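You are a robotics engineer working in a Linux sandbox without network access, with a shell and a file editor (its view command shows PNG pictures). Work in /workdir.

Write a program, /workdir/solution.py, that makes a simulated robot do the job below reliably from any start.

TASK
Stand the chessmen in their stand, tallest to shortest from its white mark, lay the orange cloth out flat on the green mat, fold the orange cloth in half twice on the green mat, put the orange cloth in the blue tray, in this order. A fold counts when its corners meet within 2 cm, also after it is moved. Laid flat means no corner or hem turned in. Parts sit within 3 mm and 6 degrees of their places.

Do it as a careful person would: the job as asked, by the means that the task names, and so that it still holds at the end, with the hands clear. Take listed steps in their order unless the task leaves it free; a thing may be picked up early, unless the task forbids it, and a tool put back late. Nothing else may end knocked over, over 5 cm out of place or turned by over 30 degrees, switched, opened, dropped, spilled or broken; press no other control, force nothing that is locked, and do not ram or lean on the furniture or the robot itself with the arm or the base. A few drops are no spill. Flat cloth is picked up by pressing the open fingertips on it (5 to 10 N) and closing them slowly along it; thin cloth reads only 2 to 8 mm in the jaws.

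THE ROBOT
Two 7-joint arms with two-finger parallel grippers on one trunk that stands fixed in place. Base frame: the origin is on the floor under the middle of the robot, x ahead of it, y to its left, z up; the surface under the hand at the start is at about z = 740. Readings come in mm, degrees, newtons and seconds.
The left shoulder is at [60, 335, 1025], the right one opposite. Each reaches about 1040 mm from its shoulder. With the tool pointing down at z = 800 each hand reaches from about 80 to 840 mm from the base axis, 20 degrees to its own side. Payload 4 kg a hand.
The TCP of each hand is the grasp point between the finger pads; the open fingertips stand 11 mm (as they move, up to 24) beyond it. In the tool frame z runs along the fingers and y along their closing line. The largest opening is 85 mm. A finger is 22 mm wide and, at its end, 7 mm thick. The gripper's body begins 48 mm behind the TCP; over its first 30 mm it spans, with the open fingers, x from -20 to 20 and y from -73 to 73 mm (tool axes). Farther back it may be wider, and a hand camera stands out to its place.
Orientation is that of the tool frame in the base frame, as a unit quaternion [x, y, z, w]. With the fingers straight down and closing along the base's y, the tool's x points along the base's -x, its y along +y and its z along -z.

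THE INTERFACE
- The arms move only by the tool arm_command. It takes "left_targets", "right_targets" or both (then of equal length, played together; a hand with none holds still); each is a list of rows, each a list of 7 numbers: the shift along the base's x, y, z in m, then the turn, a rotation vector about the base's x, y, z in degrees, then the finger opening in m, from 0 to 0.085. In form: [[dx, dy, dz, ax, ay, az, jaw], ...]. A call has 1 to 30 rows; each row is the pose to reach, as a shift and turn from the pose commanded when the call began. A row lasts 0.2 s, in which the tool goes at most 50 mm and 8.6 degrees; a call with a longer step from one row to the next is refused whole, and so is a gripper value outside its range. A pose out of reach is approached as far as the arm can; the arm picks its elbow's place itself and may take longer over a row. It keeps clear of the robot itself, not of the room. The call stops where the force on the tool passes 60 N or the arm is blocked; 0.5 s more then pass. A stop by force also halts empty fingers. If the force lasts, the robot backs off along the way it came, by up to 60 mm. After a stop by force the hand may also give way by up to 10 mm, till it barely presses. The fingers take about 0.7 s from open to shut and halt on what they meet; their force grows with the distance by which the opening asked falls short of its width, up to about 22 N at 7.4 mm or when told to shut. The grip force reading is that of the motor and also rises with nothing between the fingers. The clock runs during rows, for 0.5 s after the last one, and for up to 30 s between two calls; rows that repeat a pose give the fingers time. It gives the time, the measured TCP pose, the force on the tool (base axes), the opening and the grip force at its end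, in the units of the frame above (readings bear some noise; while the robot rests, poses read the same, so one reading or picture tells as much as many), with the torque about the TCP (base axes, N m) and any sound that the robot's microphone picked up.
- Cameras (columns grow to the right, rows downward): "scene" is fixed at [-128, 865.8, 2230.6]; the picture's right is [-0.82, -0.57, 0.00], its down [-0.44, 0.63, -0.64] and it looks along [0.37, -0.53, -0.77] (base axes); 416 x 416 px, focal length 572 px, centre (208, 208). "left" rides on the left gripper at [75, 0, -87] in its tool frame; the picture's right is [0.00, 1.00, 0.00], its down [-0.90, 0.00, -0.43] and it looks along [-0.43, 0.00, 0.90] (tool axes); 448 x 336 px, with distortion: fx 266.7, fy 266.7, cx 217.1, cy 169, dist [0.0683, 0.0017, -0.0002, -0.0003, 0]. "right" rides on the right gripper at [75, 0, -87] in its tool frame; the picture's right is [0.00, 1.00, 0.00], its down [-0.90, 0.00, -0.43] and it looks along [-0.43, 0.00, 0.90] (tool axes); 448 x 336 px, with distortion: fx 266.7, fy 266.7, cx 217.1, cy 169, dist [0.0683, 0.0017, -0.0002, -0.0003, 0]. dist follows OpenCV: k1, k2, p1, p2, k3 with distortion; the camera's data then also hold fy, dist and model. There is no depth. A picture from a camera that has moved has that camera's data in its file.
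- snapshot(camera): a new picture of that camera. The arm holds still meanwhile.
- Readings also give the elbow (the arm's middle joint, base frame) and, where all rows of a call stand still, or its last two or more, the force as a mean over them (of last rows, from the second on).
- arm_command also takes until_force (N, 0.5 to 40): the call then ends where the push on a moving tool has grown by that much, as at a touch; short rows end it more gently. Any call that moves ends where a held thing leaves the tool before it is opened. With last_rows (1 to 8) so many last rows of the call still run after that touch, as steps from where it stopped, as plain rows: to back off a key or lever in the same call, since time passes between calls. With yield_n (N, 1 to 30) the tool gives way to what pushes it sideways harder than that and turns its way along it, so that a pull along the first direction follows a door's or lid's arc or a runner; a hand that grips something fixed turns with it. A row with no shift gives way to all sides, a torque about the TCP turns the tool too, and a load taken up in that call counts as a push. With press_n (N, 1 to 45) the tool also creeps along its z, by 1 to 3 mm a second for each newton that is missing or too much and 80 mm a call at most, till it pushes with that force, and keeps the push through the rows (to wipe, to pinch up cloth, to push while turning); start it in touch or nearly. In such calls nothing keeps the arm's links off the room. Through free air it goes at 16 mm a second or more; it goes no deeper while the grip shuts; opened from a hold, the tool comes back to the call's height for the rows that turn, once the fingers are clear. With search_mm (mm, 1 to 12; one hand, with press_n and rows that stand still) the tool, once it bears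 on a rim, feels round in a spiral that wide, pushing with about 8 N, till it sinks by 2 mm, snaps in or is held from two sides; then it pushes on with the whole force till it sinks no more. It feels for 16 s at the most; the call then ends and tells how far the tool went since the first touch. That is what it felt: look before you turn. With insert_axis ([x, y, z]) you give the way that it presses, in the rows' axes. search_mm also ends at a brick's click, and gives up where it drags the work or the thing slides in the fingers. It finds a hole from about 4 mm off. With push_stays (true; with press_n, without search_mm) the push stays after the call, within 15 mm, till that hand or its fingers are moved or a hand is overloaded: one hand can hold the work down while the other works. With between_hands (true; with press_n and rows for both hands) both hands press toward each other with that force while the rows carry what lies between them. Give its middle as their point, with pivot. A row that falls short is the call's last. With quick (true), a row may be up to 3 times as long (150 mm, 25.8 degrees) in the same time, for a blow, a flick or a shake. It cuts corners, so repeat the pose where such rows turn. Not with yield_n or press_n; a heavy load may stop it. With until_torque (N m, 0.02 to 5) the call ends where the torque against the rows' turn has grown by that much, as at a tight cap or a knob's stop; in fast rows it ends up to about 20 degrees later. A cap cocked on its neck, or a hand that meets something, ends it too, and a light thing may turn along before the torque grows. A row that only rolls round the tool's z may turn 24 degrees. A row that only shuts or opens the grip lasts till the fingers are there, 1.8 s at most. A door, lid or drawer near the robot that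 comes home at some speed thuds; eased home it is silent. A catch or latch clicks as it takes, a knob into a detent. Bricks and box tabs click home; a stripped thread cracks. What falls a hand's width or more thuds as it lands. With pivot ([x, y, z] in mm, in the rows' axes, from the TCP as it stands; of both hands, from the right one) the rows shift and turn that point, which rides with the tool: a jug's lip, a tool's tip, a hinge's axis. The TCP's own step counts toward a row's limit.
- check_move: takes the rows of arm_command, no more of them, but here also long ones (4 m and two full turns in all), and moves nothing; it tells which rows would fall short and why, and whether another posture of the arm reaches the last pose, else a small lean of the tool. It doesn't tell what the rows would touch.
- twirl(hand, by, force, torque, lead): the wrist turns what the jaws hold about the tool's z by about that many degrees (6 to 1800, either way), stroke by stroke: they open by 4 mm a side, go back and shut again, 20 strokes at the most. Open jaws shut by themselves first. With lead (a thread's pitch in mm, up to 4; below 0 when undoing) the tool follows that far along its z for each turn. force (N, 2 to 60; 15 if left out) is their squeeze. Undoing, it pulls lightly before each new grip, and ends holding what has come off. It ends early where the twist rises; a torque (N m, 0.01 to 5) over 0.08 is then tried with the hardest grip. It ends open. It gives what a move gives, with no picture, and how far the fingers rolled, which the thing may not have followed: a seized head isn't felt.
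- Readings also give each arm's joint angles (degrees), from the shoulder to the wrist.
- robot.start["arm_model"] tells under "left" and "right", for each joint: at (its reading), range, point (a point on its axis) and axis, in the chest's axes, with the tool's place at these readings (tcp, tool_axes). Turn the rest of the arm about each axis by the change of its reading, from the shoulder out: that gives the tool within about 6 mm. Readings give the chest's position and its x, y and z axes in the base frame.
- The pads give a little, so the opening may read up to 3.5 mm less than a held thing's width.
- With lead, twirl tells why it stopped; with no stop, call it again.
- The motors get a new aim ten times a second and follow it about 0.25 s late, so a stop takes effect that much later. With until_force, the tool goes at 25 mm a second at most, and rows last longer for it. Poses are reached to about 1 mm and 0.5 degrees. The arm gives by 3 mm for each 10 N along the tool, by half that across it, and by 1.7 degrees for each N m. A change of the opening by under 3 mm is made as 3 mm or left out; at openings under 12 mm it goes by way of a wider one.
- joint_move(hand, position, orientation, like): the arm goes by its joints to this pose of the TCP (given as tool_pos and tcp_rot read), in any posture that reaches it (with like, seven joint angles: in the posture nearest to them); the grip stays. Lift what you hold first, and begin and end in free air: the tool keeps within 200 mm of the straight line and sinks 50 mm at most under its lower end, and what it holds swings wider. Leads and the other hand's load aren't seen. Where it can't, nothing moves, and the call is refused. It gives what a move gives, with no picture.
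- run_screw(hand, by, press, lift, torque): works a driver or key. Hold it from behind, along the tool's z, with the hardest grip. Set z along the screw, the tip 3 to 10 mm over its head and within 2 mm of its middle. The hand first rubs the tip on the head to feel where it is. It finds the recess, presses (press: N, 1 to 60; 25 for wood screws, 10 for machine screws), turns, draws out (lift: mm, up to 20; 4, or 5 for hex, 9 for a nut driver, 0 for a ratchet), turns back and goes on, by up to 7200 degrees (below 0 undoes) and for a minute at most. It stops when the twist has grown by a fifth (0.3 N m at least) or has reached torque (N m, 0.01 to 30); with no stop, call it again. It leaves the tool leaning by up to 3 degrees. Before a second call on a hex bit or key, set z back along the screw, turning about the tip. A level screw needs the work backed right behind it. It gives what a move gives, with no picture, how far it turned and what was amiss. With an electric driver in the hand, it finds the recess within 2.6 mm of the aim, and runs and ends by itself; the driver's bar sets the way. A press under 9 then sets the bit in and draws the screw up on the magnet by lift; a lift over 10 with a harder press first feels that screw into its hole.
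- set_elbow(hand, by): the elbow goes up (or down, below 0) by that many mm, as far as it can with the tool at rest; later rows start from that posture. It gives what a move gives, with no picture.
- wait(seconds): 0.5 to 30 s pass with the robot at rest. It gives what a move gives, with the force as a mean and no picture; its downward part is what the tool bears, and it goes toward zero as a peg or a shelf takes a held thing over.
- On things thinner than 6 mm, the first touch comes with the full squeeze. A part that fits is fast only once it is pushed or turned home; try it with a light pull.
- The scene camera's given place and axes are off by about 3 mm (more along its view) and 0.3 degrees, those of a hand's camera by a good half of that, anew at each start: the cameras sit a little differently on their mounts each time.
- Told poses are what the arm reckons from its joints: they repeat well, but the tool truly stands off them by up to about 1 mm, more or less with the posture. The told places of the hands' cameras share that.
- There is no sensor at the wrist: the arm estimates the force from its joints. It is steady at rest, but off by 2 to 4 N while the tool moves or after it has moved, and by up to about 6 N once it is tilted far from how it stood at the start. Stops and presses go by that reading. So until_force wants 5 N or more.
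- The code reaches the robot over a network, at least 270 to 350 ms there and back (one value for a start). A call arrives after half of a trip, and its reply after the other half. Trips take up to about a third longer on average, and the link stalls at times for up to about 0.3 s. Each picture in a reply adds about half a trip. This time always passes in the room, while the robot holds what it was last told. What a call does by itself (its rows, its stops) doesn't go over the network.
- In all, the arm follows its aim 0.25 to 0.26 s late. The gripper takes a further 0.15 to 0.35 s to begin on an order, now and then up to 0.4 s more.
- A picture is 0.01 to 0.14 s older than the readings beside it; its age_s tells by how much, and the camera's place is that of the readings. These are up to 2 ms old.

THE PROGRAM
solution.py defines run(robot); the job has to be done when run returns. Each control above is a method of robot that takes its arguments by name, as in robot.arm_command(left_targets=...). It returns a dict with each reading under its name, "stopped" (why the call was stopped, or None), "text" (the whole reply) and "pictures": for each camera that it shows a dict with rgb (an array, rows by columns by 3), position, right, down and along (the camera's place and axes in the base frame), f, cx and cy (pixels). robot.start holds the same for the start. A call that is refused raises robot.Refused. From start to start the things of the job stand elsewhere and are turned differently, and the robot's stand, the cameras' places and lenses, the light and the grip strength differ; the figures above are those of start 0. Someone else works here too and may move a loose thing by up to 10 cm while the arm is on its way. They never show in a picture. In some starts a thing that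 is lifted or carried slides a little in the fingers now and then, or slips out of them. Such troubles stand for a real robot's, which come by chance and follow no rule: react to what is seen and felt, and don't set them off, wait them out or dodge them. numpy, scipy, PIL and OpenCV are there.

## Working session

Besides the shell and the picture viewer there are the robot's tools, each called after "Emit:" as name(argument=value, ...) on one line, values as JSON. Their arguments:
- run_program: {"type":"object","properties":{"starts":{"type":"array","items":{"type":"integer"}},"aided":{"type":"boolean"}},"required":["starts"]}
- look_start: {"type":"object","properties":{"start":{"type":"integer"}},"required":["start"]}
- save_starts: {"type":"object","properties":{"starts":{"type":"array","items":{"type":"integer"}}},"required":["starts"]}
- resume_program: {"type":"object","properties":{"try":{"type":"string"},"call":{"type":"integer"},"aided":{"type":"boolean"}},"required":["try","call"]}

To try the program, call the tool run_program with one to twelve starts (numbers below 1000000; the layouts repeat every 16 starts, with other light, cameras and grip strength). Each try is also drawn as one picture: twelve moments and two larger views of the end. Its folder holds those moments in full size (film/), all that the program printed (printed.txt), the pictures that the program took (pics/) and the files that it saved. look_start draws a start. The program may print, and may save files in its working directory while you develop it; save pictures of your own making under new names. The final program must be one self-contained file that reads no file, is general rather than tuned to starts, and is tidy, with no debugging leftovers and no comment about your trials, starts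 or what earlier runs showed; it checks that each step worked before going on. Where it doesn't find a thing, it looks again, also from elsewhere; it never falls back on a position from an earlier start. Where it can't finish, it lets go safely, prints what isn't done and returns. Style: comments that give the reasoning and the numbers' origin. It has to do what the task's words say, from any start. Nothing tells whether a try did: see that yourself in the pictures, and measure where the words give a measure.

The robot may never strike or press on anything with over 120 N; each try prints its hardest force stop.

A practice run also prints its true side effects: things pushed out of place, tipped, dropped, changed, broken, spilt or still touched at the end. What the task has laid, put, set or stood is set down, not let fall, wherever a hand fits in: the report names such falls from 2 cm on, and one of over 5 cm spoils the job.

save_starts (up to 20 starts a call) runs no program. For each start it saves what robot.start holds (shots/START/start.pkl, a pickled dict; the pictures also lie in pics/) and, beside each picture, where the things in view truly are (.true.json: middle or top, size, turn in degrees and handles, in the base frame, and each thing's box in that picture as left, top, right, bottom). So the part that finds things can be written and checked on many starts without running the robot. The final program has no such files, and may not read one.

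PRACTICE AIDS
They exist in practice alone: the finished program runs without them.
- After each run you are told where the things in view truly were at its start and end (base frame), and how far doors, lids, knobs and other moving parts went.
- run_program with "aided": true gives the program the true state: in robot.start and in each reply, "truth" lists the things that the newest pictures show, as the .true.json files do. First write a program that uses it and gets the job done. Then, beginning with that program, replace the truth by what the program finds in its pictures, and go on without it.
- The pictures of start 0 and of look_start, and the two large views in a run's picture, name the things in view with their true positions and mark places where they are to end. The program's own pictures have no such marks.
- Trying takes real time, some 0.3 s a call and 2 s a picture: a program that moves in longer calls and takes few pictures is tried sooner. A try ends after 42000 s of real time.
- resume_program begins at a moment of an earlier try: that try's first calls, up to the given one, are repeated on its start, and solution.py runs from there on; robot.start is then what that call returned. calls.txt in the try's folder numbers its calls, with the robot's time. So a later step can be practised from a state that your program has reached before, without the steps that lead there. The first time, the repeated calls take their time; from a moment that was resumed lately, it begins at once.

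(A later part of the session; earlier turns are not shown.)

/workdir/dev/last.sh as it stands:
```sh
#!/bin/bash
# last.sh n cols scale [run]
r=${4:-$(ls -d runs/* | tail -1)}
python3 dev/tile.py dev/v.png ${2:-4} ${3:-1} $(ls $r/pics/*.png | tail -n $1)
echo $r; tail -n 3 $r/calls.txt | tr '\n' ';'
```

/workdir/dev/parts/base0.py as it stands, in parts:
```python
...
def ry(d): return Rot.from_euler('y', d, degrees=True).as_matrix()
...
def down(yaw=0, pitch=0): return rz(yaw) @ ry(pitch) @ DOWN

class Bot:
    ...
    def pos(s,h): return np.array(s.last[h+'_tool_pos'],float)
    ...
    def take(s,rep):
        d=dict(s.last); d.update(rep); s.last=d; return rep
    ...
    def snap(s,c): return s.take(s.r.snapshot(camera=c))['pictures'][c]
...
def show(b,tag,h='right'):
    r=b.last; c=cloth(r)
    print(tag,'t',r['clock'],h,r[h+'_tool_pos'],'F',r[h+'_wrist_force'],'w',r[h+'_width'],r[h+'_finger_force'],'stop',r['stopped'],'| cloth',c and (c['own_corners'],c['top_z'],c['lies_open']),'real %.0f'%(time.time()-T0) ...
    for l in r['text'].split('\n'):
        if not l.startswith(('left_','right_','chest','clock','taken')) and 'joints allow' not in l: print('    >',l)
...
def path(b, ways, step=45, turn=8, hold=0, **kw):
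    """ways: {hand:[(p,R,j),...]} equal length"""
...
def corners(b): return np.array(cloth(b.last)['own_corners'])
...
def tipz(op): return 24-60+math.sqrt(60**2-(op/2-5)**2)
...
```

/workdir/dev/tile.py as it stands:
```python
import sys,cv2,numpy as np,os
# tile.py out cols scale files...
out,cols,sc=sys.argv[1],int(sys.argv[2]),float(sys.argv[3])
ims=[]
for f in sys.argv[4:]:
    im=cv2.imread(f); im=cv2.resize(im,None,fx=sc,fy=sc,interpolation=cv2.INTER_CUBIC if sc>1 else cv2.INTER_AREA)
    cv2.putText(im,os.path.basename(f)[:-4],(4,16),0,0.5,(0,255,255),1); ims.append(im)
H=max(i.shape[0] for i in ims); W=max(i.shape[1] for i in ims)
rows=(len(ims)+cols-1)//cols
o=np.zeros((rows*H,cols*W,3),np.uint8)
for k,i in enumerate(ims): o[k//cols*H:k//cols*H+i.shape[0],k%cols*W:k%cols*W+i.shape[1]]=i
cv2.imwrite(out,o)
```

View /workdir/dev/v.png

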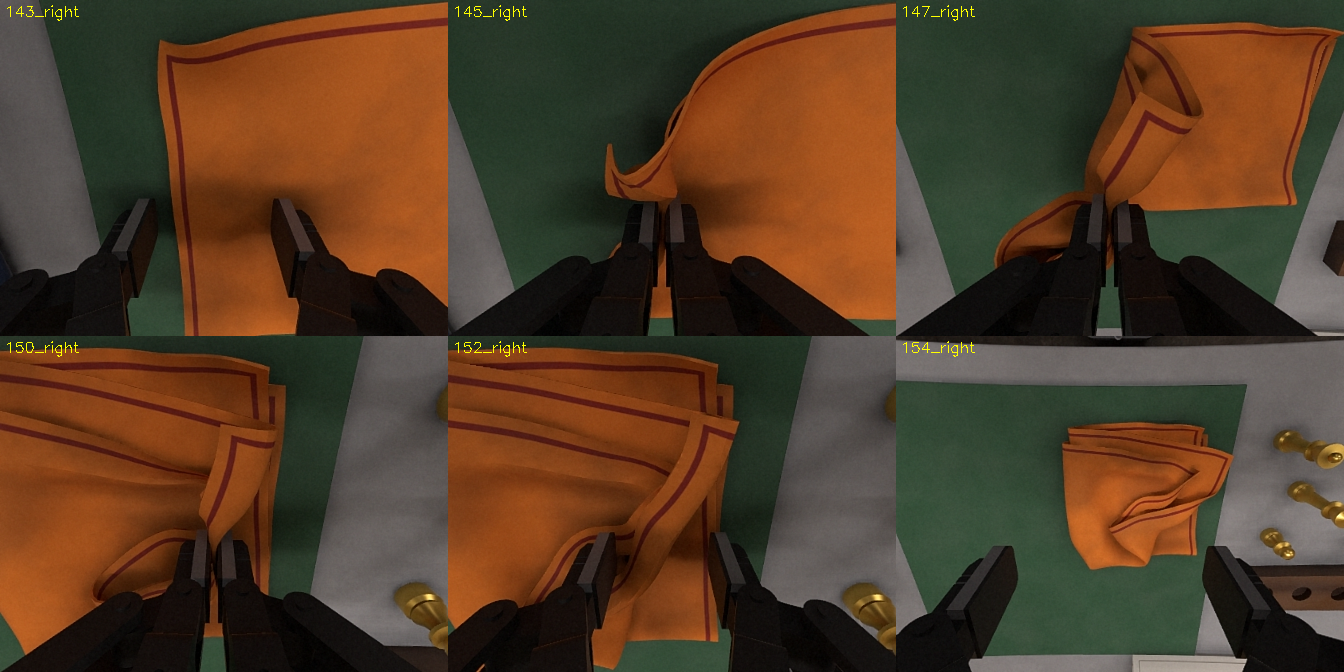

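```bash
cd /workdir && cat >> dev/parts/base0.py <<'E'
def frame(u,cam,lean=0,tilt=0):
    """closing line along u (inward), camera toward cam; wrist leans to the camera side by lean; outer finger lower by tilt"""
    x=np.r_[cam,0]; z=np.array([0,0,-1.]); R=np.c_[x,np.cross(z,x),z]
    R=R@ry(-lean)
    return Rot.from_rotvec(np.cross(np.r_[u,0],[0,0,1])*tilt,degrees=True).as_matrix()@R
def tcp_for(p,z,R,op):
    # lowest fingertip edge at height z, fingertips' middle over p
    t=np.r_[p,z]-R[:,2]*tipz(op); t[2]+=11*abs(R[2,0]); return t
def sweep2(b,G,op=45,out=8,z=744,press=7,n=3,snap=True):
    P={h:e+u*(op/2-out) for h,(e,u,R) in G.items()}
    path(b,{h:[(tcp_for(P[h],z+70,R,op),R,op)] for h,(e,u,R) in G.items()}); show(b,'above',list(G)[0])
    path(b,{h:[(tcp_for(P[h],z+2.5,R,op),R,op)] for h,(e,u,R) in G.items()},step=20)
    b.take(b.r.arm_command(**{h+'_targets':[[0,0,0,0,0,0,op/1000]]*3 for h in G},press_n=press))
    for h in G: print('   touch',b.pos(h),b.last[h+'_wrist_force'])
    js=list(np.linspace(op,0,n+1)[1:])+[0,0,0,0]
    b.take(b.r.arm_command(**{h+'_targets':[list(u*(op-j)/2000)+[(tipz(j)-tipz(op))/1000,0,0,0,j/1000] for j in js] for h,(e,u,R) in G.items()}))
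    for h in G:
        b.jaw[h]=0; show(b,'closed',h)
        if snap: b.snap(h)
    return {h:e+u*(op-out) for h,(e,u,R) in G.items()}
E
cat dev/parts/base0.py > solution.py; cat >> solution.py <<'E'
def run(robot):
    b=Bot(robot)
    b.snap('left'); c=corners(b); u=np.array([0,1.]); X=np.array([1.,0])
    G={'right':(np.array([398,-220.]),u,frame(u,-X,8,1)),'left':(np.array([500,-220.]),u,frame(u,X,8,1))}
    path(b,{'left':[([560,0,950],down(90),45),([560,-100,900],down(179),45)],'right':[([400,-300,950],down(0),45),([380,-220,900],down(0),45)]})
    P=sweep2(b,G); print(b.last['left_joint angles'],b.last['right_joint angles'])
    T={'right':np.array([395,72-33.]),'left':np.array([497,72-33.])}
    def w(fs): return {h:[(tcp_for(P[h]+(T[h]-P[h])*f,z,G[h][2],0),G[h][2],0) for f,z in fs] for h in G}
    path(b,w([(0.05,766),(0.4,850)]),step=25); show(b,'mid'); b.snap('right')
    path(b,w([(0.6,850),(0.93,775),(1,754)]),step=25); show(b,'over'); b.snap('right')
    path(b,{h:[(b.pos(h)+[0,20,0],None,45)] for h in G},hold=3); show(b,'open'); b.snap('right')
    path(b,{h:[(b.pos(h)+[0,15,10],None,45),(b.pos(h)+[0,15,100],None,45)] for h in G},step=20); show(b,'up')
    path(b,{'right':[([400,-20,920],down(0),85)],'left':[([500,250,1000],down(120),85)]}); b.snap('right'); show(b,'end')
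E
```

```text
(no output)
```

Emit:
resume_program(try="016_start0", call=99, aided=true)

```text
start 0: the program ran to its end; ended at 235 s after 17 calls; force stops 0; side effects: none; picture: runs/018_start0/film.png
truly, at the start (base frame, mm): walnut display stand middle [554.0, 265.0, 750.0], turned -87.0 degrees; brass king middle [433.0, 175.0, 780.0], turned -81.0 degrees; brass queen middle [381.0, 147.0, 775.0], turned 129.0 degrees; brass bishop middle [622.0, 198.0, 770.0], turned -60.0 degrees; brass rook middle [492.0, 254.0, 765.0], turned 3.0 degrees; brass pawn middle [489.0, 160.0, 761.0], turned -56.0 degrees; brass pawn middle [449.0, 334.0, 761.0], turned 17.0 degrees; orange cloth middle [748.0, -397.0, 759.0], its own corners [[668.0, -360.0, 741.0], [669.0, -449.0, 754.0], [839.0, -386.0, 751.0], [753.0, -307.0, 746.0]], 31% lying open; green mat top [512.0, -80.0, 744.0], turned 90.0 degrees; blue tray top [482.0, -406.0, 744.0], turned 93.0 degrees; blue tray middle [482.0, -406.0, 752.0], turned -87.0 degrees; chessmen leaflet middle [786.0, 220.0, 873.0], turned -90.0 degrees
truly, at the end (base frame, mm): walnut display stand middle [554.0, 265.0, 750.0], turned -87.0 degrees; brass king middle [433.0, 175.0, 780.0], turned -81.0 degrees; brass queen middle [381.0, 147.0, 775.0], turned 129.0 degrees; brass bishop middle [622.0, 198.0, 770.0], turned -60.0 degrees; brass rook middle [492.0, 254.0, 765.0], turned 3.0 degrees; brass pawn middle [489.0, 160.0, 761.0], turned -56.0 degrees; brass pawn middle [449.0, 334.0, 761.0], turned 17.0 degrees; orange cloth middle [448.0, 7.0, 750.0], its own corners [[376.0, 75.0, 747.0], [369.0, 64.0, 762.0], [390.0, 83.0, 760.0], [469.0, -40.0, 765.0]], 27% lying open; green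 mat top [512.0, -80.0, 744.0], turned 90.0 degrees; blue tray top [482.0, -406.0, 744.0], turned 93.0 degrees; chessmen leaflet middle [786.0, 220.0, 873.0], turned -90.0 degrees; blue tray middle [482.0, -406.0, 752.0], turned -87.0 degrees
above t 214.0 right [394.9, -205.8, 836.3] F [-0.3, -0.8, 1.6] w 45.2 0.1 stop None | cloth ([[377.0, 75.0, 749.0], [373.0, 66.0, 766.0], [375.0, -221.0, 745.0], [384.0, -219.0, 745.0]], 766.0, 0.5) real 7
   touch [ 396.2 -205.6  768.6] [-0.1, -0.9, 6.1]
   touch [ 503.2 -206.6  767.4] [1.1, -0.2, 7.6]
closed t 220.2 right [397.3, -182.0, 771.2] F [1.5, 1.0, 4.6] w 3.2 2.9 stop None | cloth ([[377.0, 75.0, 750.0], [372.0, 63.0, 765.0], [391.0, -182.0, 745.0], [393.0, -205.0, 748.0]], 766.0, 0.46) real 25
closed t 220.2 left [504.6, -184.9, 770.8] F [0.8, -1.0, 7.4] w 3.2 21.4 stop None | cloth ([[377.0, 75.0, 750.0], [372.0, 63.0, 765.0], [391.0, -182.0, 745.0], [393.0, -205.0, 748.0]], 766.0, 0.46) real 28
[47.5, 73.7, 2.9, 28.3, -7.5, 84.1, -45.4] [12.8, 34.8, -17.0, 128.8, 52.4, 15.3, 103.1]
mid t 224.2 right [392.8, -96.7, 872.5] F [2.6, 2.1, -0.9] w 2.4 21.5 stop None | cloth ([[377.0, 75.0, 750.0], [372.0, 63.0, 765.0], [386.0, -97.0, 847.0], [452.0, -159.0, 788.0]], 863.0, 0.34) real 44
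over t 227.5 right [392.6, 40.2, 781.1] F [3.5, 0.8, 4.2] w 2.4 22.6 stop None | cloth ([[376.0, 74.0, 750.0], [366.0, 61.0, 758.0], [386.0, 40.0, 756.0], [462.0, -44.0, 779.0]], 779.0, 0.25) real 60
open t 229.7 right [391.0, 59.3, 778.5] F [1.1, 0.3, 0.3] w 45.2 0.0 stop None | cloth ([[376.0, 75.0, 748.0], [369.0, 64.0, 762.0], [390.0, 77.0, 764.0], [469.0, -43.0, 766.0]], 773.0, 0.26) real 70
up t 232.3 right [391.1, 73.9, 879.6] F [-0.3, 0.0, -0.6] w 45.2 0.0 stop None | cloth ([[376.0, 75.0, 747.0], [369.0, 64.0, 762.0], [390.0, 83.0, 760.0], [469.0, -40.0, 765.0]], 772.0, 0.27) real 78
end t 234.8 right [400.1, -19.8, 919.8] F [1.7, 1.7, 1.1] w 85.2 0.1 stop None | cloth ([[376.0, 75.0, 747.0], [369.0, 64.0, 762.0], [390.0, 83.0, 760.0], [469.0, -40.0, 765.0]], 772.0, 0.27) real 80
```

```bash
cd /workdir && dev/last.sh 6 3 1
```

```text
runs/018_start0
114 232.3 s arm_command;115 234.8 s arm_command;116 235.1 s snapshot;
```

View /workdir/dev/v.png

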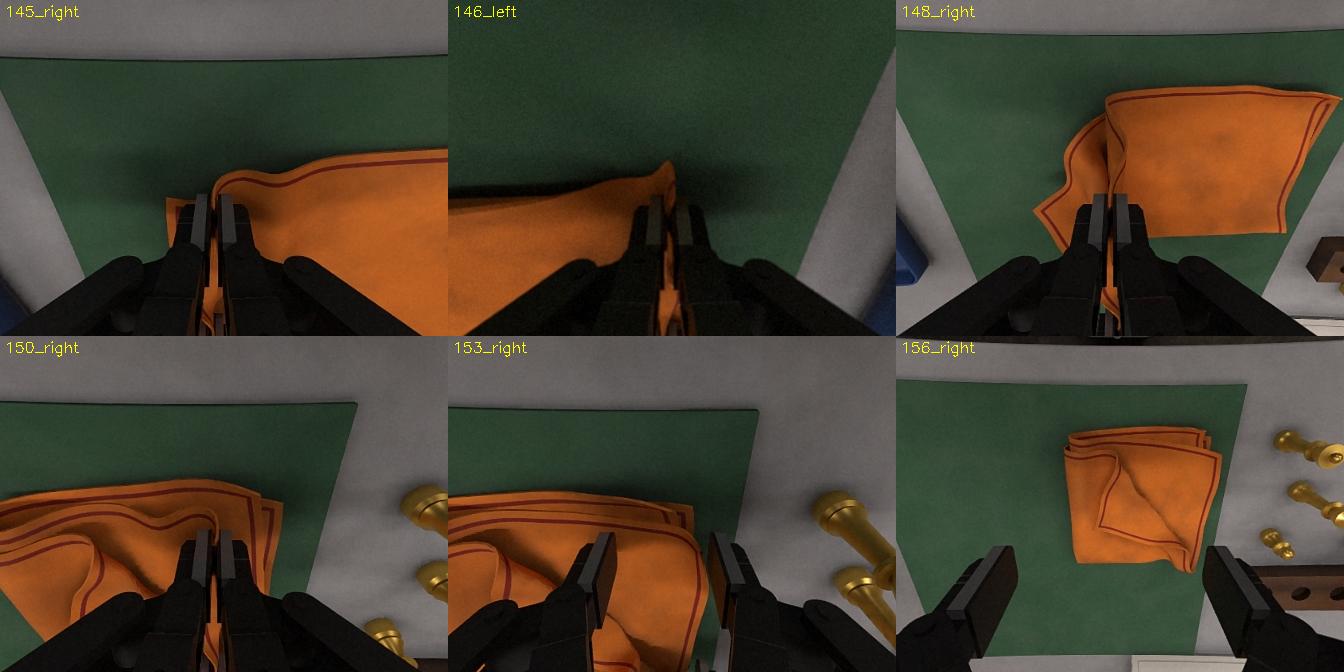

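```bash
cd /workdir && sed -i "s/G={'right':(np.array(\[398,-220.\]),u,frame(u,-X,8,1)),'left':(np.array(\[500,-220.\]),u,frame(u,X,8,1))}/G={'right':(np.array([402,-220.]),u,frame(u,-X,0,2.5)),'left':(np.array([500,-220.]),u,frame(u,X,15,2))}/; s/P=sweep2(b,G);/P=sweep2(b,G,press=10);/; s/T={'right':np.array(\[395,72-33.\]),'left':np.array(\[497,72-33.\])}/T={'right':np.array([396,72-40.]),'left':np.array([494,72-40.])}/" solution.py && tail -13 solution.py | head -6
```

```text
def run(robot):
    b=Bot(robot)
    b.snap('left'); c=corners(b); u=np.array([0,1.]); X=np.array([1.,0])
    G={'right':(np.array([402,-220.]),u,frame(u,-X,0,2.5)),'left':(np.array([500,-220.]),u,frame(u,X,15,2))}
    path(b,{'left':[([560,0,950],down(90),45),([560,-100,900],down(179),45)],'right':[([400,-300,950],down(0),45),([380,-220,900],down(0),45)]})
    P=sweep2(b,G,press=10); print(b.last['left_joint angles'],b.last['right_joint angles'])
```

Emit:
resume_program(try="016_start0", call=99, aided=true)

```text
start 0: the program ran to its end; ended at 237 s after 17 calls; force stops 0; side effects: none; picture: runs/019_start0/film.png
truly, at the start (base frame, mm): walnut display stand middle [554.0, 265.0, 750.0], turned -87.0 degrees; brass king middle [433.0, 175.0, 780.0], turned -81.0 degrees; brass queen middle [381.0, 147.0, 775.0], turned 129.0 degrees; brass bishop middle [622.0, 198.0, 770.0], turned -60.0 degrees; brass rook middle [492.0, 254.0, 765.0], turned 3.0 degrees; brass pawn middle [489.0, 160.0, 761.0], turned -56.0 degrees; brass pawn middle [449.0, 334.0, 761.0], turned 17.0 degrees; orange cloth middle [748.0, -397.0, 759.0], its own corners [[668.0, -360.0, 741.0], [669.0, -449.0, 754.0], [839.0, -386.0, 751.0], [753.0, -307.0, 746.0]], 31% lying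 open; green mat top [512.0, -80.0, 744.0], turned 90.0 degrees; blue tray top [482.0, -406.0, 744.0], turned 93.0 degrees; blue tray middle [482.0, -406.0, 752.0], turned -87.0 degrees; chessmen leaflet middle [786.0, 220.0, 873.0], turned -90.0 degrees
truly, at the end (base frame, mm): walnut display stand middle [554.0, 265.0, 750.0], turned -87.0 degrees; brass king middle [433.0, 175.0, 780.0], turned -81.0 degrees; brass queen middle [381.0, 147.0, 775.0], turned 129.0 degrees; brass bishop middle [622.0, 198.0, 770.0], turned -60.0 degrees; brass rook middle [492.0, 254.0, 765.0], turned 3.0 degrees; brass pawn middle [489.0, 160.0, 761.0], turned -56.0 degrees; brass pawn middle [449.0, 334.0, 761.0], turned 17.0 degrees; orange cloth middle [442.0, -71.0, 747.0], its own corners [[376.0, 75.0, 749.0], [372.0, 66.0, 765.0], [379.0, -217.0, 745.0], [387.0, -217.0, 745.0]], 50% lying open; green mat top [512.0, -80.0, 744.0], turned 90.0 degrees; blue tray top [482.0, -406.0, 744.0], turned 93.0 degrees; chessmen leaflet middle [786.0, 220.0, 873.0], turned -90.0 degrees; blue tray middle [482.0, -406.0, 752.0], turned -87.0 degrees
above t 214.6 right [402.6, -206.8, 835.4] F [-0.7, -0.1, 1.5] w 45.2 0.1 stop None | cloth ([[377.0, 75.0, 749.0], [373.0, 66.0, 766.0], [375.0, -221.0, 745.0], [384.0, -219.0, 745.0]], 766.0, 0.5) real 7
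    > left hand out of reach, approached as far as the arm can: row 3 (row 3: joint 4 at its end (1 is at the shoulder); short by 45.0 mm and 5.0 degrees)
   touch [ 402.5 -206.3  803.3] [0.4, -0.5, 0.7]
   touch [ 515.3 -175.5  825.7] [-0.3, -1.1, -1.3]
closed t 220.0 right [402.6, -183.8, 805.5] F [0.2, -2.0, 1.1] w 0.0 18.1 stop None | cloth ([[377.0, 75.0, 749.0], [373.0, 66.0, 766.0], [375.0, -221.0, 745.0], [384.0, -219.0, 745.0]], 766.0, 0.5) real 12
closed t 220.0 left [515.4, -153.1, 827.9] F [0.8, -1.4, -1.9] w 0.0 17.8 stop None | cloth ([[377.0, 75.0, 749.0], [373.0, 66.0, 766.0], [375.0, -221.0, 745.0], [384.0, -219.0, 745.0]], 766.0, 0.5) real 12
[44.6, 69.7, 4.7, 27.2, -10.6, 91.5, -42.0] [-4.1, 35.8, -35.3, 119.3, 33.4, 33.5, 125.7]
mid t 224.4 right [398.9, -97.7, 873.4] F [1.5, 0.3, -0.5] w 0.0 17.6 stop None | cloth ([[377.0, 75.0, 749.0], [373.0, 66.0, 766.0], [375.0, -221.0, 745.0], [384.0, -219.0, 745.0]], 766.0, 0.5) real 17
over t 228.4 right [396.5, 31.0, 778.7] F [1.9, -0.5, 0.6] w 0.0 17.8 stop None | cloth ([[377.0, 75.0, 749.0], [373.0, 66.0, 766.0], [377.0, -218.0, 745.0], [385.0, -218.0, 745.0]], 766.0, 0.5) real 24
open t 230.6 right [396.6, 51.1, 779.0] F [0.6, -0.9, -0.4] w 45.2 0.0 stop None | cloth ([[376.0, 75.0, 749.0], [372.0, 66.0, 765.0], [379.0, -217.0, 745.0], [387.0, -217.0, 745.0]], 766.0, 0.49) real 31
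up t 233.5 right [396.3, 66.3, 878.6] F [1.3, -0.3, -0.4] w 45.2 0.1 stop None | cloth ([[376.0, 75.0, 749.0], [372.0, 66.0, 765.0], [379.0, -217.0, 745.0], [387.0, -217.0, 745.0]], 765.0, 0.5) real 38
end t 236.0 right [399.7, -20.4, 919.6] F [1.2, 1.2, 0.5] w 85.2 0.1 stop None | cloth ([[376.0, 75.0, 749.0], [372.0, 66.0, 765.0], [379.0, -217.0, 745.0], [387.0, -217.0, 745.0]], 765.0, 0.5) real 41
```

```bash
cd /workdir && dev/last.sh 6 3 1
```

```text
runs/019_start0
114 233.5 s arm_command;115 236.0 s arm_command;116 236.4 s snapshot;
```

View /workdir/dev/v.png

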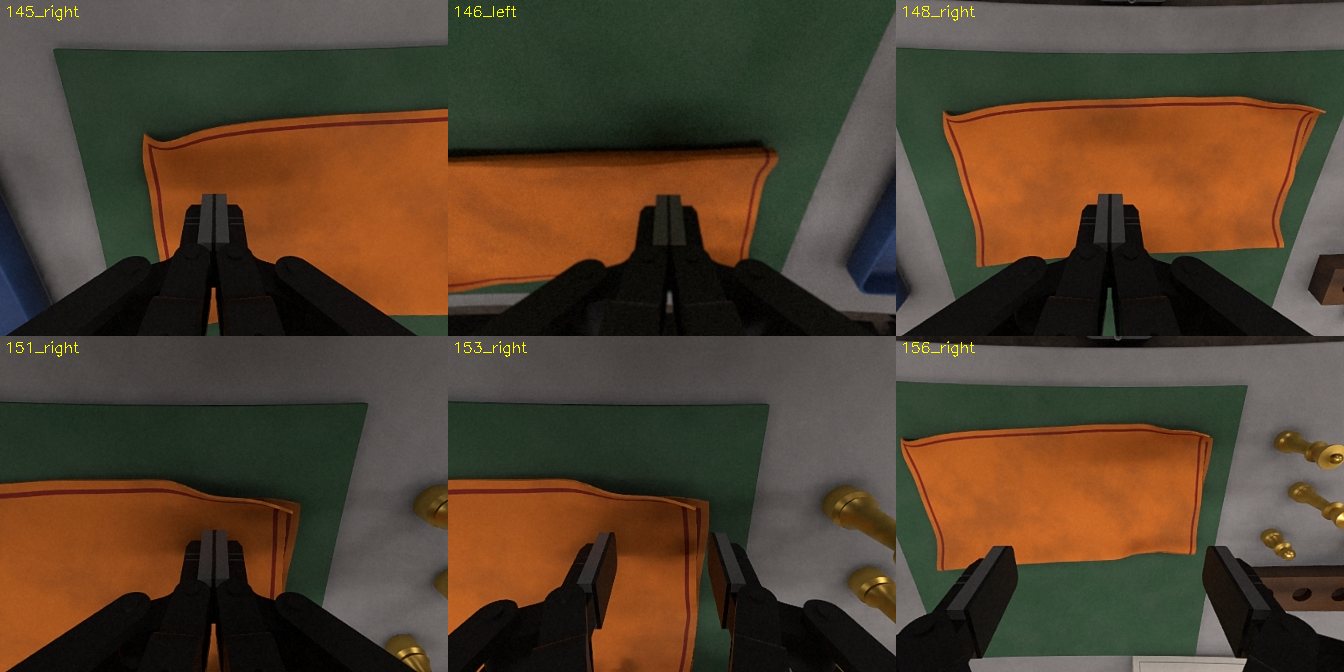

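```bash
cd /workdir && cat > dev/parts/10_motion.py <<'E'
import math

import cv2
import numpy as np
from scipy import ndimage, optimize
from scipy.spatial.transform import Rotation

HANDS = ("left", "right")
SIDE = {"left": 1, "right": -1}             # sign of y on a hand's own side
OTHER = {"left": "right", "right": "left"}

# ---- The robot, from its description (mm, degrees, newtons)
SHOULDER = {"left": np.array([60.0, 335.0, 1025.0]), "right": np.array([60.0, -335.0, 1025.0])}
UPPER_ARM, FOREARM, WRIST_TO_TCP = 420.0, 315.0, 310.0      # lengths in the arm model
REACH = 726.0                               # shoulder to wrist, a little short of the straight arm
CAMERA_AT = np.array([75.0, 0.0, -87.0])    # a hand's camera in its tool frame
DOWN = np.diag([-1.0, 1.0, -1.0])           # fingers down, camera toward the robot: yaw 0
OPEN = 85.0


class GiveUp(Exception):
    """A step can't be finished; the text says what isn't done."""


def unit(v):
    v = np.asarray(v, float)
    return v / max(np.linalg.norm(v), 1e-9)


def norm(v):
    return float(np.linalg.norm(v))


def heading(v):
    return math.degrees(math.atan2(v[1], v[0]))


def toward(degrees):
    return np.array([math.cos(math.radians(degrees)), math.sin(math.radians(degrees))])


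def across(v):
    """v turned a quarter to the left."""
    return np.array([-v[1], v[0]])


def wrap(degrees, period=360.0):
    return (degrees + period / 2) % period - period / 2


def tip_length(jaw):
    """How far the fingertips stand beyond the TCP: they swing on an arc from 11 mm (open) to 24."""
    return 24.0 - 60.0 + math.sqrt(60.0 ** 2 - (jaw / 2 - 5.0) ** 2)


class Pose:
    """A hand's place, yaw (not wrapped), lean (the way the wrist leans, in degrees) and opening."""

    def __init__(self, p, yaw, lean=(0.0, 0.0), jaw=OPEN):
        self.p, self.yaw = np.array(p, float), float(yaw)
        self.lean, self.jaw = np.array(lean, float), float(jaw)

    def but(self, p=None, yaw=None, lean=None, jaw=None, by=(0.0, 0.0, 0.0)):
        return Pose((self.p if p is None else np.array(p, float)) + by, self.yaw if yaw is None else yaw,
                    self.lean if lean is None else lean, self.jaw if jaw is None else jaw)

    @property
    def axes(self):
        tip = Rotation.from_rotvec([-self.lean[1], self.lean[0], 0.0], degrees=True)
        return (tip * Rotation.from_euler("z", self.yaw, degrees=True)).as_matrix() @ DOWN

    @property
    def wrist(self):
        return self.p - self.axes[:, 2] * WRIST_TO_TCP

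    @property
    def tips(self):
        """The point between the fingertips, at the height of their lowest edge (a finger is 22 mm wide)."""
        axes = self.axes
        drop = 11.0 * abs(axes[2, 0]) + self.jaw / 2 * abs(axes[2, 1])
        return self.p + axes[:, 2] * tip_length(self.jaw) - [0.0, 0.0, drop]

    def with_tips(self, xy, z):
        return self.but(by=np.array([xy[0], xy[1], z]) - self.tips)


def yaw_range(hand, xy):
    """The last joint is at its end when the camera points back along the forearm: keep 12 degrees off that.
    The elbow stands outward, which turns the forearm inward by 10 degrees or more."""
    forearm = heading(np.asarray(xy[:2]) - SHOULDER[hand][:2]) - 10.0 * SIDE[hand]
    return (forearm + 12.0, forearm + 320.0) if hand == "left" else (forearm - 320.0, forearm - 12.0)


def yaw_for(hand, xy, camera_way):
    """The yaw within the last joint's range that puts the camera most nearly that way from the fingers."""
    low, high = yaw_range(hand, xy)
    middle = (low + high) / 2
    return float(np.clip(middle + wrap(heading(camera_way) - 180.0 - middle), low, high))


def yaws_closing_along(hand, xy, line):
    """The one or two yaws within the last joint's range at which the fingers close along that line."""
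    low, high = yaw_range(hand, xy)
    first = low + (heading(line) - 90.0 - low) % 180.0
    return [yaw for yaw in (first, first + 180.0) if yaw <= high]


def strain(hand, pose):
    """Above 0 where a pose is out of reach (mm), or bends the wrist too far back (5 to the degree)."""
    arm = pose.wrist - SHOULDER[hand]
    length = norm(arm)
    cosine = (length ** 2 + FOREARM ** 2 - UPPER_ARM ** 2) / (2 * length * FOREARM)
    # The forearm lies below the line to the wrist by up to that angle; by half of it with the elbow outward.
    rise = math.asin(arm[2] / length) - 0.5 * math.acos(np.clip(cosine, -1.0, 1.0))
    forearm = np.append(unit(arm[:2]) * math.cos(rise), math.sin(rise))
    bend = math.degrees(math.acos(np.clip(forearm @ pose.axes[:, 2], -1.0, 1.0)))
    return max(length - REACH, 5.0 * (bend - 110.0))


def in_reach(hand, pose, level_jaws=False, most=60):
    """The pose, leaned toward the shoulder as far as the reach needs; the fingertips keep their place.
    With level_jaws it leans only about the closing line, so that both fingers still touch a top."""
    way = unit((SHOULDER[hand] - pose.p)[:2])
    if level_jaws:
        side = toward(pose.yaw)
        way = side if side @ way > 0 else -side
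    tips, tried = pose.tips, []
    for angle in range(0, most + 1):
        leaned = pose.but(lean=pose.lean + way * angle).with_tips(tips[:2], tips[2])
        if strain(hand, leaned) <= 0:
            return leaned
        tried.append(leaned)
    return min(tried, key=lambda leaned: strain(hand, leaned))


class Arms:
    """Moves the hands along waypoints and keeps the newest readings."""

    def __init__(self, robot):
        self.robot = robot
        self.read = dict(robot.start)
        self.jaw = {hand: OPEN if self.width(hand) > 80 else self.width(hand) for hand in HANDS}

    def note(self, reply):
        self.read.update(reply)
        return reply["stopped"]

    def width(self, hand):
        return self.read[hand + "_width"]

    def force(self, hand):
        return np.array(self.read[hand + "_wrist_force"])

    def pose(self, hand):
        axes = Rotation.from_quat(self.read[hand + "_tcp_rot"]).as_matrix()
        up = -axes[:, 2]
        lean = unit(up[:2]) * math.degrees(math.acos(np.clip(up[2], -1.0, 1.0)))
        level = Pose((0, 0, 0), 0.0, lean).axes.T @ axes
        yaw = -heading(level[:2, 0])
        # The last joint reads 180 where the camera points back along the forearm: that unwraps the yaw.
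        forearm = heading(np.array(self.read[hand + "_tool_pos"]) - self.read[hand + "_elbow"])
        rough = forearm + SIDE[hand] * (180.0 - self.read[hand + "_joint angles"][6])
        return Pose(self.read[hand + "_tool_pos"], rough + wrap(yaw - rough), lean, self.jaw[hand])

    def follow(self, ways, step=45.0, rest=0, **options):
        """Plays {hand: [waypoints]} together, in rows of at most step mm and 8 degrees.
        Gives why it was stopped, or None."""
        poses = {hand: [self.pose(hand)] for hand in ways}
        for goals in zip(*ways.values()):
            pairs = [(poses[hand][-1], goal) for hand, goal in zip(ways, goals)]
            count = max(math.ceil(max(norm(b.p - a.p) / step, 1e-6,
                                      math.hypot(b.yaw - a.yaw, norm(b.lean - a.lean)) / 7.5)) for a, b in pairs)
            for hand, (a, b) in zip(ways, pairs):
                poses[hand] += [Pose(a.p + (b.p - a.p) * f, a.yaw + (b.yaw - a.yaw) * f,
                                     a.lean + (b.lean - a.lean) * f, b.jaw) for f in np.arange(1, count + 1) / count]
        poses = {hand: way[1:] + way[-1:] * rest for hand, way in poses.items()}
        # 22 rows turn by less than half a turn, so that a row's rotation vector is never ambiguous.
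        for first in range(0, len(next(iter(poses.values()))), 22):
            rows = {}
            for hand, way in poses.items():
                now = self.pose(hand)
                rows[hand + "_targets"] = [
                    [*((pose.p - now.p) / 1000), *Rotation.from_matrix(pose.axes @ now.axes.T).as_rotvec(degrees=True),
                     pose.jaw / 1000] for pose in way[first:first + 22]]
                self.jaw[hand] = way[first:first + 22][-1].jaw
            stopped = self.note(self.robot.arm_command(**rows, **options))
            if stopped:
                return stopped
        return None

    def move(self, hand, *way, **options):
        return self.follow({hand: list(way)}, **options)

    def shift(self, steps, **options):
        """Plain rows {hand: [(dx, dy, dz, opening)]} in mm from the commanded pose, which keeps a push up."""
        rows = {hand + "_targets": [[x / 1000, y / 1000, z / 1000, 0.0, 0.0, 0.0, jaw / 1000] for x, y, z, jaw in way]
                for hand, way in steps.items()}
        for hand, way in steps.items():
            self.jaw[hand] = way[-1][3]
        return self.note(self.robot.arm_command(**rows, **options))
E
cat > dev/parts/dbg.py <<'E'

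import time, pickle
T0=time.time()
def things(rep,name): return [t for t in rep.get('truth',[]) if name in t['name']]
def tcloth(a):
    t=things(a.read,'cloth'); return t[0] if t else None
def tcorners(a): return np.array(tcloth(a)['own_corners'])
def show(a,tag,*hands):
    r=a.read; c=tcloth(a); s=f"{tag} t{r['clock']:.0f} "
    for h in hands: s+=f"{h[0]} {[round(v) for v in r[h+'_tool_pos']]} F{r[h+'_wrist_force']} w{r[h+'_width']}/{r[h+'_finger_force']} "
    if c: s+=f"| {[[round(v) for v in k] for k in c['own_corners']]} top{c['top_z']:.0f} {c['lies_open']}"
    print(s.replace(', ',','))
    for l in r['text'].split('\n'):
        if not l.startswith(('left_','right_','chest','clock','taken')) and 'joints allow' not in l: print('    >',l[:170])
def snap(a,h):
    r=a.robot.snapshot(camera=h); a.read['truth']=r.get('truth',[]); return r['pictures'][h]
E
cat > dev/parts/exp1.py <<'E'
def sweep(a,G,op=45,out=8,z=744,press=10,n=3):
    """G: hand -> (edge point, inward, Pose)"""
    a.follow({h:[P.but(jaw=op).with_tips(e+u*(op/2-out),z+60)] for h,(e,u,P) in G.items()}); show(a,'above',*G)
    a.follow({h:[P.but(jaw=op).with_tips(e+u*(op/2-out),z+2)] for h,(e,u,P) in G.items()},step=20)
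    a.shift({h:[(0,0,0,op)]*3 for h in G},press_n=press); show(a,'touch',*G)
    js=list(np.linspace(op,0,n+1)[1:])+[0,0,0,0]
    a.shift({h:[(*(u*(op-j)/2),tip_length(j)-tip_length(op),j) for j in js] for h,(e,u,P) in G.items()}); show(a,'closed',*G)
    return {h:a.pose(h).tips[:2] for h in G}
E
cat dev/parts/{10_motion,dbg,exp1}.py > solution.py; cat >> solution.py <<'E'
def run(robot):
    a=Arms(robot); snap(a,'left'); u=np.array([0,-1.]); X=np.array([1.,0])
    print(a.pose('left').yaw,a.pose('right').yaw)
    G={'left':(np.array([402,72.]),u,Pose((0,0,0),0,-u*2.5)),'right':(np.array([505,70.]),u,Pose((0,0,0),-180,-u*2+X*12))}
    a.follow({'left':[Pose((400,100,950),0,jaw=45)],'right':[Pose((560,-200,950),-180,jaw=45)]})
    P=sweep(a,G); print(a.read['left_joint angles'],a.read['right_joint angles'],a.pose('left').yaw,a.pose('right').yaw); snap(a,'left'); snap(a,'right')
    T={'left':np.array([404,-220+38.]),'right':np.array([505,-220+38.])}
    def w(fs): return {h:[G[h][2].but(jaw=0).with_tips(P[h]+(T[h]-P[h])*f,z) for f,z in fs] for h in G}
    a.follow(w([(0.05,766),(0.4,850)]),step=25); show(a,'mid',*G); snap(a,'left')
    a.follow(w([(0.6,850),(0.93,775),(1,754)]),step=25); show(a,'over',*G); snap(a,'left')
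    a.follow({h:[a.pose(h).but(by=[0,-20,0],jaw=45)] for h in G},rest=3); show(a,'open',*G); snap(a,'left')
    a.follow({h:[a.pose(h).but(by=[0,-15,10]),a.pose(h).but(by=[0,-15,100])] for h in G},step=20); show(a,'up',*G)
    a.follow({'left':[Pose((400,-140,920),0)],'right':[Pose((560,-400,1000),-120)]}); snap(a,'left'); show(a,'end')
E
```

```text
(no output)
```

Emit:
resume_program(try="016_start0", call=99, aided=true)

```text
start 0: the program ran to its end; ended at 238 s after 18 calls; force stops 0; side effects: none; picture: runs/020_start0/film.png
truly, at the start (base frame, mm): walnut display stand middle [554.0, 265.0, 750.0], turned -87.0 degrees; brass king middle [433.0, 175.0, 780.0], turned -81.0 degrees; brass queen middle [381.0, 147.0, 775.0], turned 129.0 degrees; brass bishop middle [622.0, 198.0, 770.0], turned -60.0 degrees; brass rook middle [492.0, 254.0, 765.0], turned 3.0 degrees; brass pawn middle [489.0, 160.0, 761.0], turned -56.0 degrees; brass pawn middle [449.0, 334.0, 761.0], turned 17.0 degrees; orange cloth middle [748.0, -397.0, 759.0], its own corners [[668.0, -360.0, 741.0], [669.0, -449.0, 754.0], [839.0, -386.0, 751.0], [753.0, -307.0, 746.0]], 31% lying open; green mat top [512.0, -80.0, 744.0], turned 90.0 degrees; blue tray top [482.0, -406.0, 744.0], turned 93.0 degrees; blue tray middle [482.0, -406.0, 752.0], turned -87.0 degrees; chessmen leaflet middle [786.0, 220.0, 873.0], turned -90.0 degrees
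truly, at the end (base frame, mm): walnut display stand middle [554.0, 265.0, 750.0], turned -87.0 degrees; brass king middle [433.0, 175.0, 780.0], turned -81.0 degrees; brass queen middle [381.0, 147.0, 775.0], turned 129.0 degrees; brass bishop middle [622.0, 198.0, 770.0], turned -60.0 degrees; brass rook middle [492.0, 254.0, 765.0], turned 3.0 degrees; brass pawn middle [489.0, 160.0, 761.0], turned -56.0 degrees; brass pawn middle [449.0, 334.0, 761.0], turned 17.0 degrees; orange cloth middle [444.0, -160.0, 751.0], its own corners [[375.0, -223.0, 769.0], [372.0, -237.0, 745.0], [379.0, -222.0, 745.0], [387.0, -218.0, 745.0]], 27% lying open; green mat top [512.0, -80.0, 744.0], turned 90.0 degrees; blue tray top [482.0, -406.0, 744.0], turned 93.0 degrees; blue tray middle [482.0, -406.0, 752.0], turned -87.0 degrees
-7.105427357601002e-15 5.329070518200751e-15
above t217 l [402,58,827] F[0.7,-0.2,-1.3] w45.2/0.1 r [510,56,829] F[1.1,-0.3,0.6] w45.2/0.0 | [[377,75,749],[373,66,766],[375,-221,745],[384,-219,745]] top766 0.5
touch t220 l [402,58,767] F[-0.2,1.1,10.3] w46.0/1.4 r [510,56,768] F[2.5,-0.3,7.8] w46.0/1.1 | [[376,76,750],[378,67,766],[377,-216,745],[386,-217,745]] top778 0.49
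closed t222 l [403,35,770] F[-0.8,1.6,12.2] w7.2/7.7 r [508,36,770] F[1.6,3.6,5.4] w2.4/21.7 | [[376,38,746],[387,22,785],[378,-216,745],[387,-217,745]] top785 0.44
[18.6, 45.5, -31.5, 106.4, 36.0, 35.8, 109.0] [34.3, 60.3, -4.5, 60.7, -1.8, 69.5, -35.8] -0.45836379150819084 -179.76966551819424
mid t226 l [402,-51,868] F[-0.3,-0.5,-0.8] w3.2/21.9 r [508,-53,871] F[2.4,-0.9,-0.9] w2.4/21.9 | [[375,-49,844],[381,-66,880],[378,-216,745],[387,-217,745]] top881 0.31
over t230 l [404,-183,782] F[0.7,-0.8,2.9] w3.6/21.9 r [512,-183,781] F[2.4,-0.9,4.6] w2.4/21.3 | [[377,-181,758],[380,-196,793],[380,-218,745],[387,-217,745]] top793 0.24
open t232 l [404,-201,778] F[0.9,-0.5,-1.7] w45.2/0.0 r [511,-201,779] F[1.6,0.6,-0.2] w45.2/0.1 | [[379,-207,777],[376,-231,769],[378,-222,745],[387,-218,745]] top783 0.25
up t235 l [404,-216,879] F[0.2,-1.3,-1.8] w45.2/0.1 r [511,-216,880] F[2.2,0.7,-0.1] w45.2/0.1 | [[375,-223,769],[372,-237,745],[379,-222,745],[387,-218,745]] top770 0.27
end t238 | [[375,-223,769],[372,-237,745],[379,-222,745],[387,-218,745]] top770 0.27
```

```bash
cd /workdir && dev/last.sh 6 3 1
```

```text
runs/020_start0
115 234.8 s arm_command;116 237.5 s arm_command;117 237.9 s snapshot;
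```

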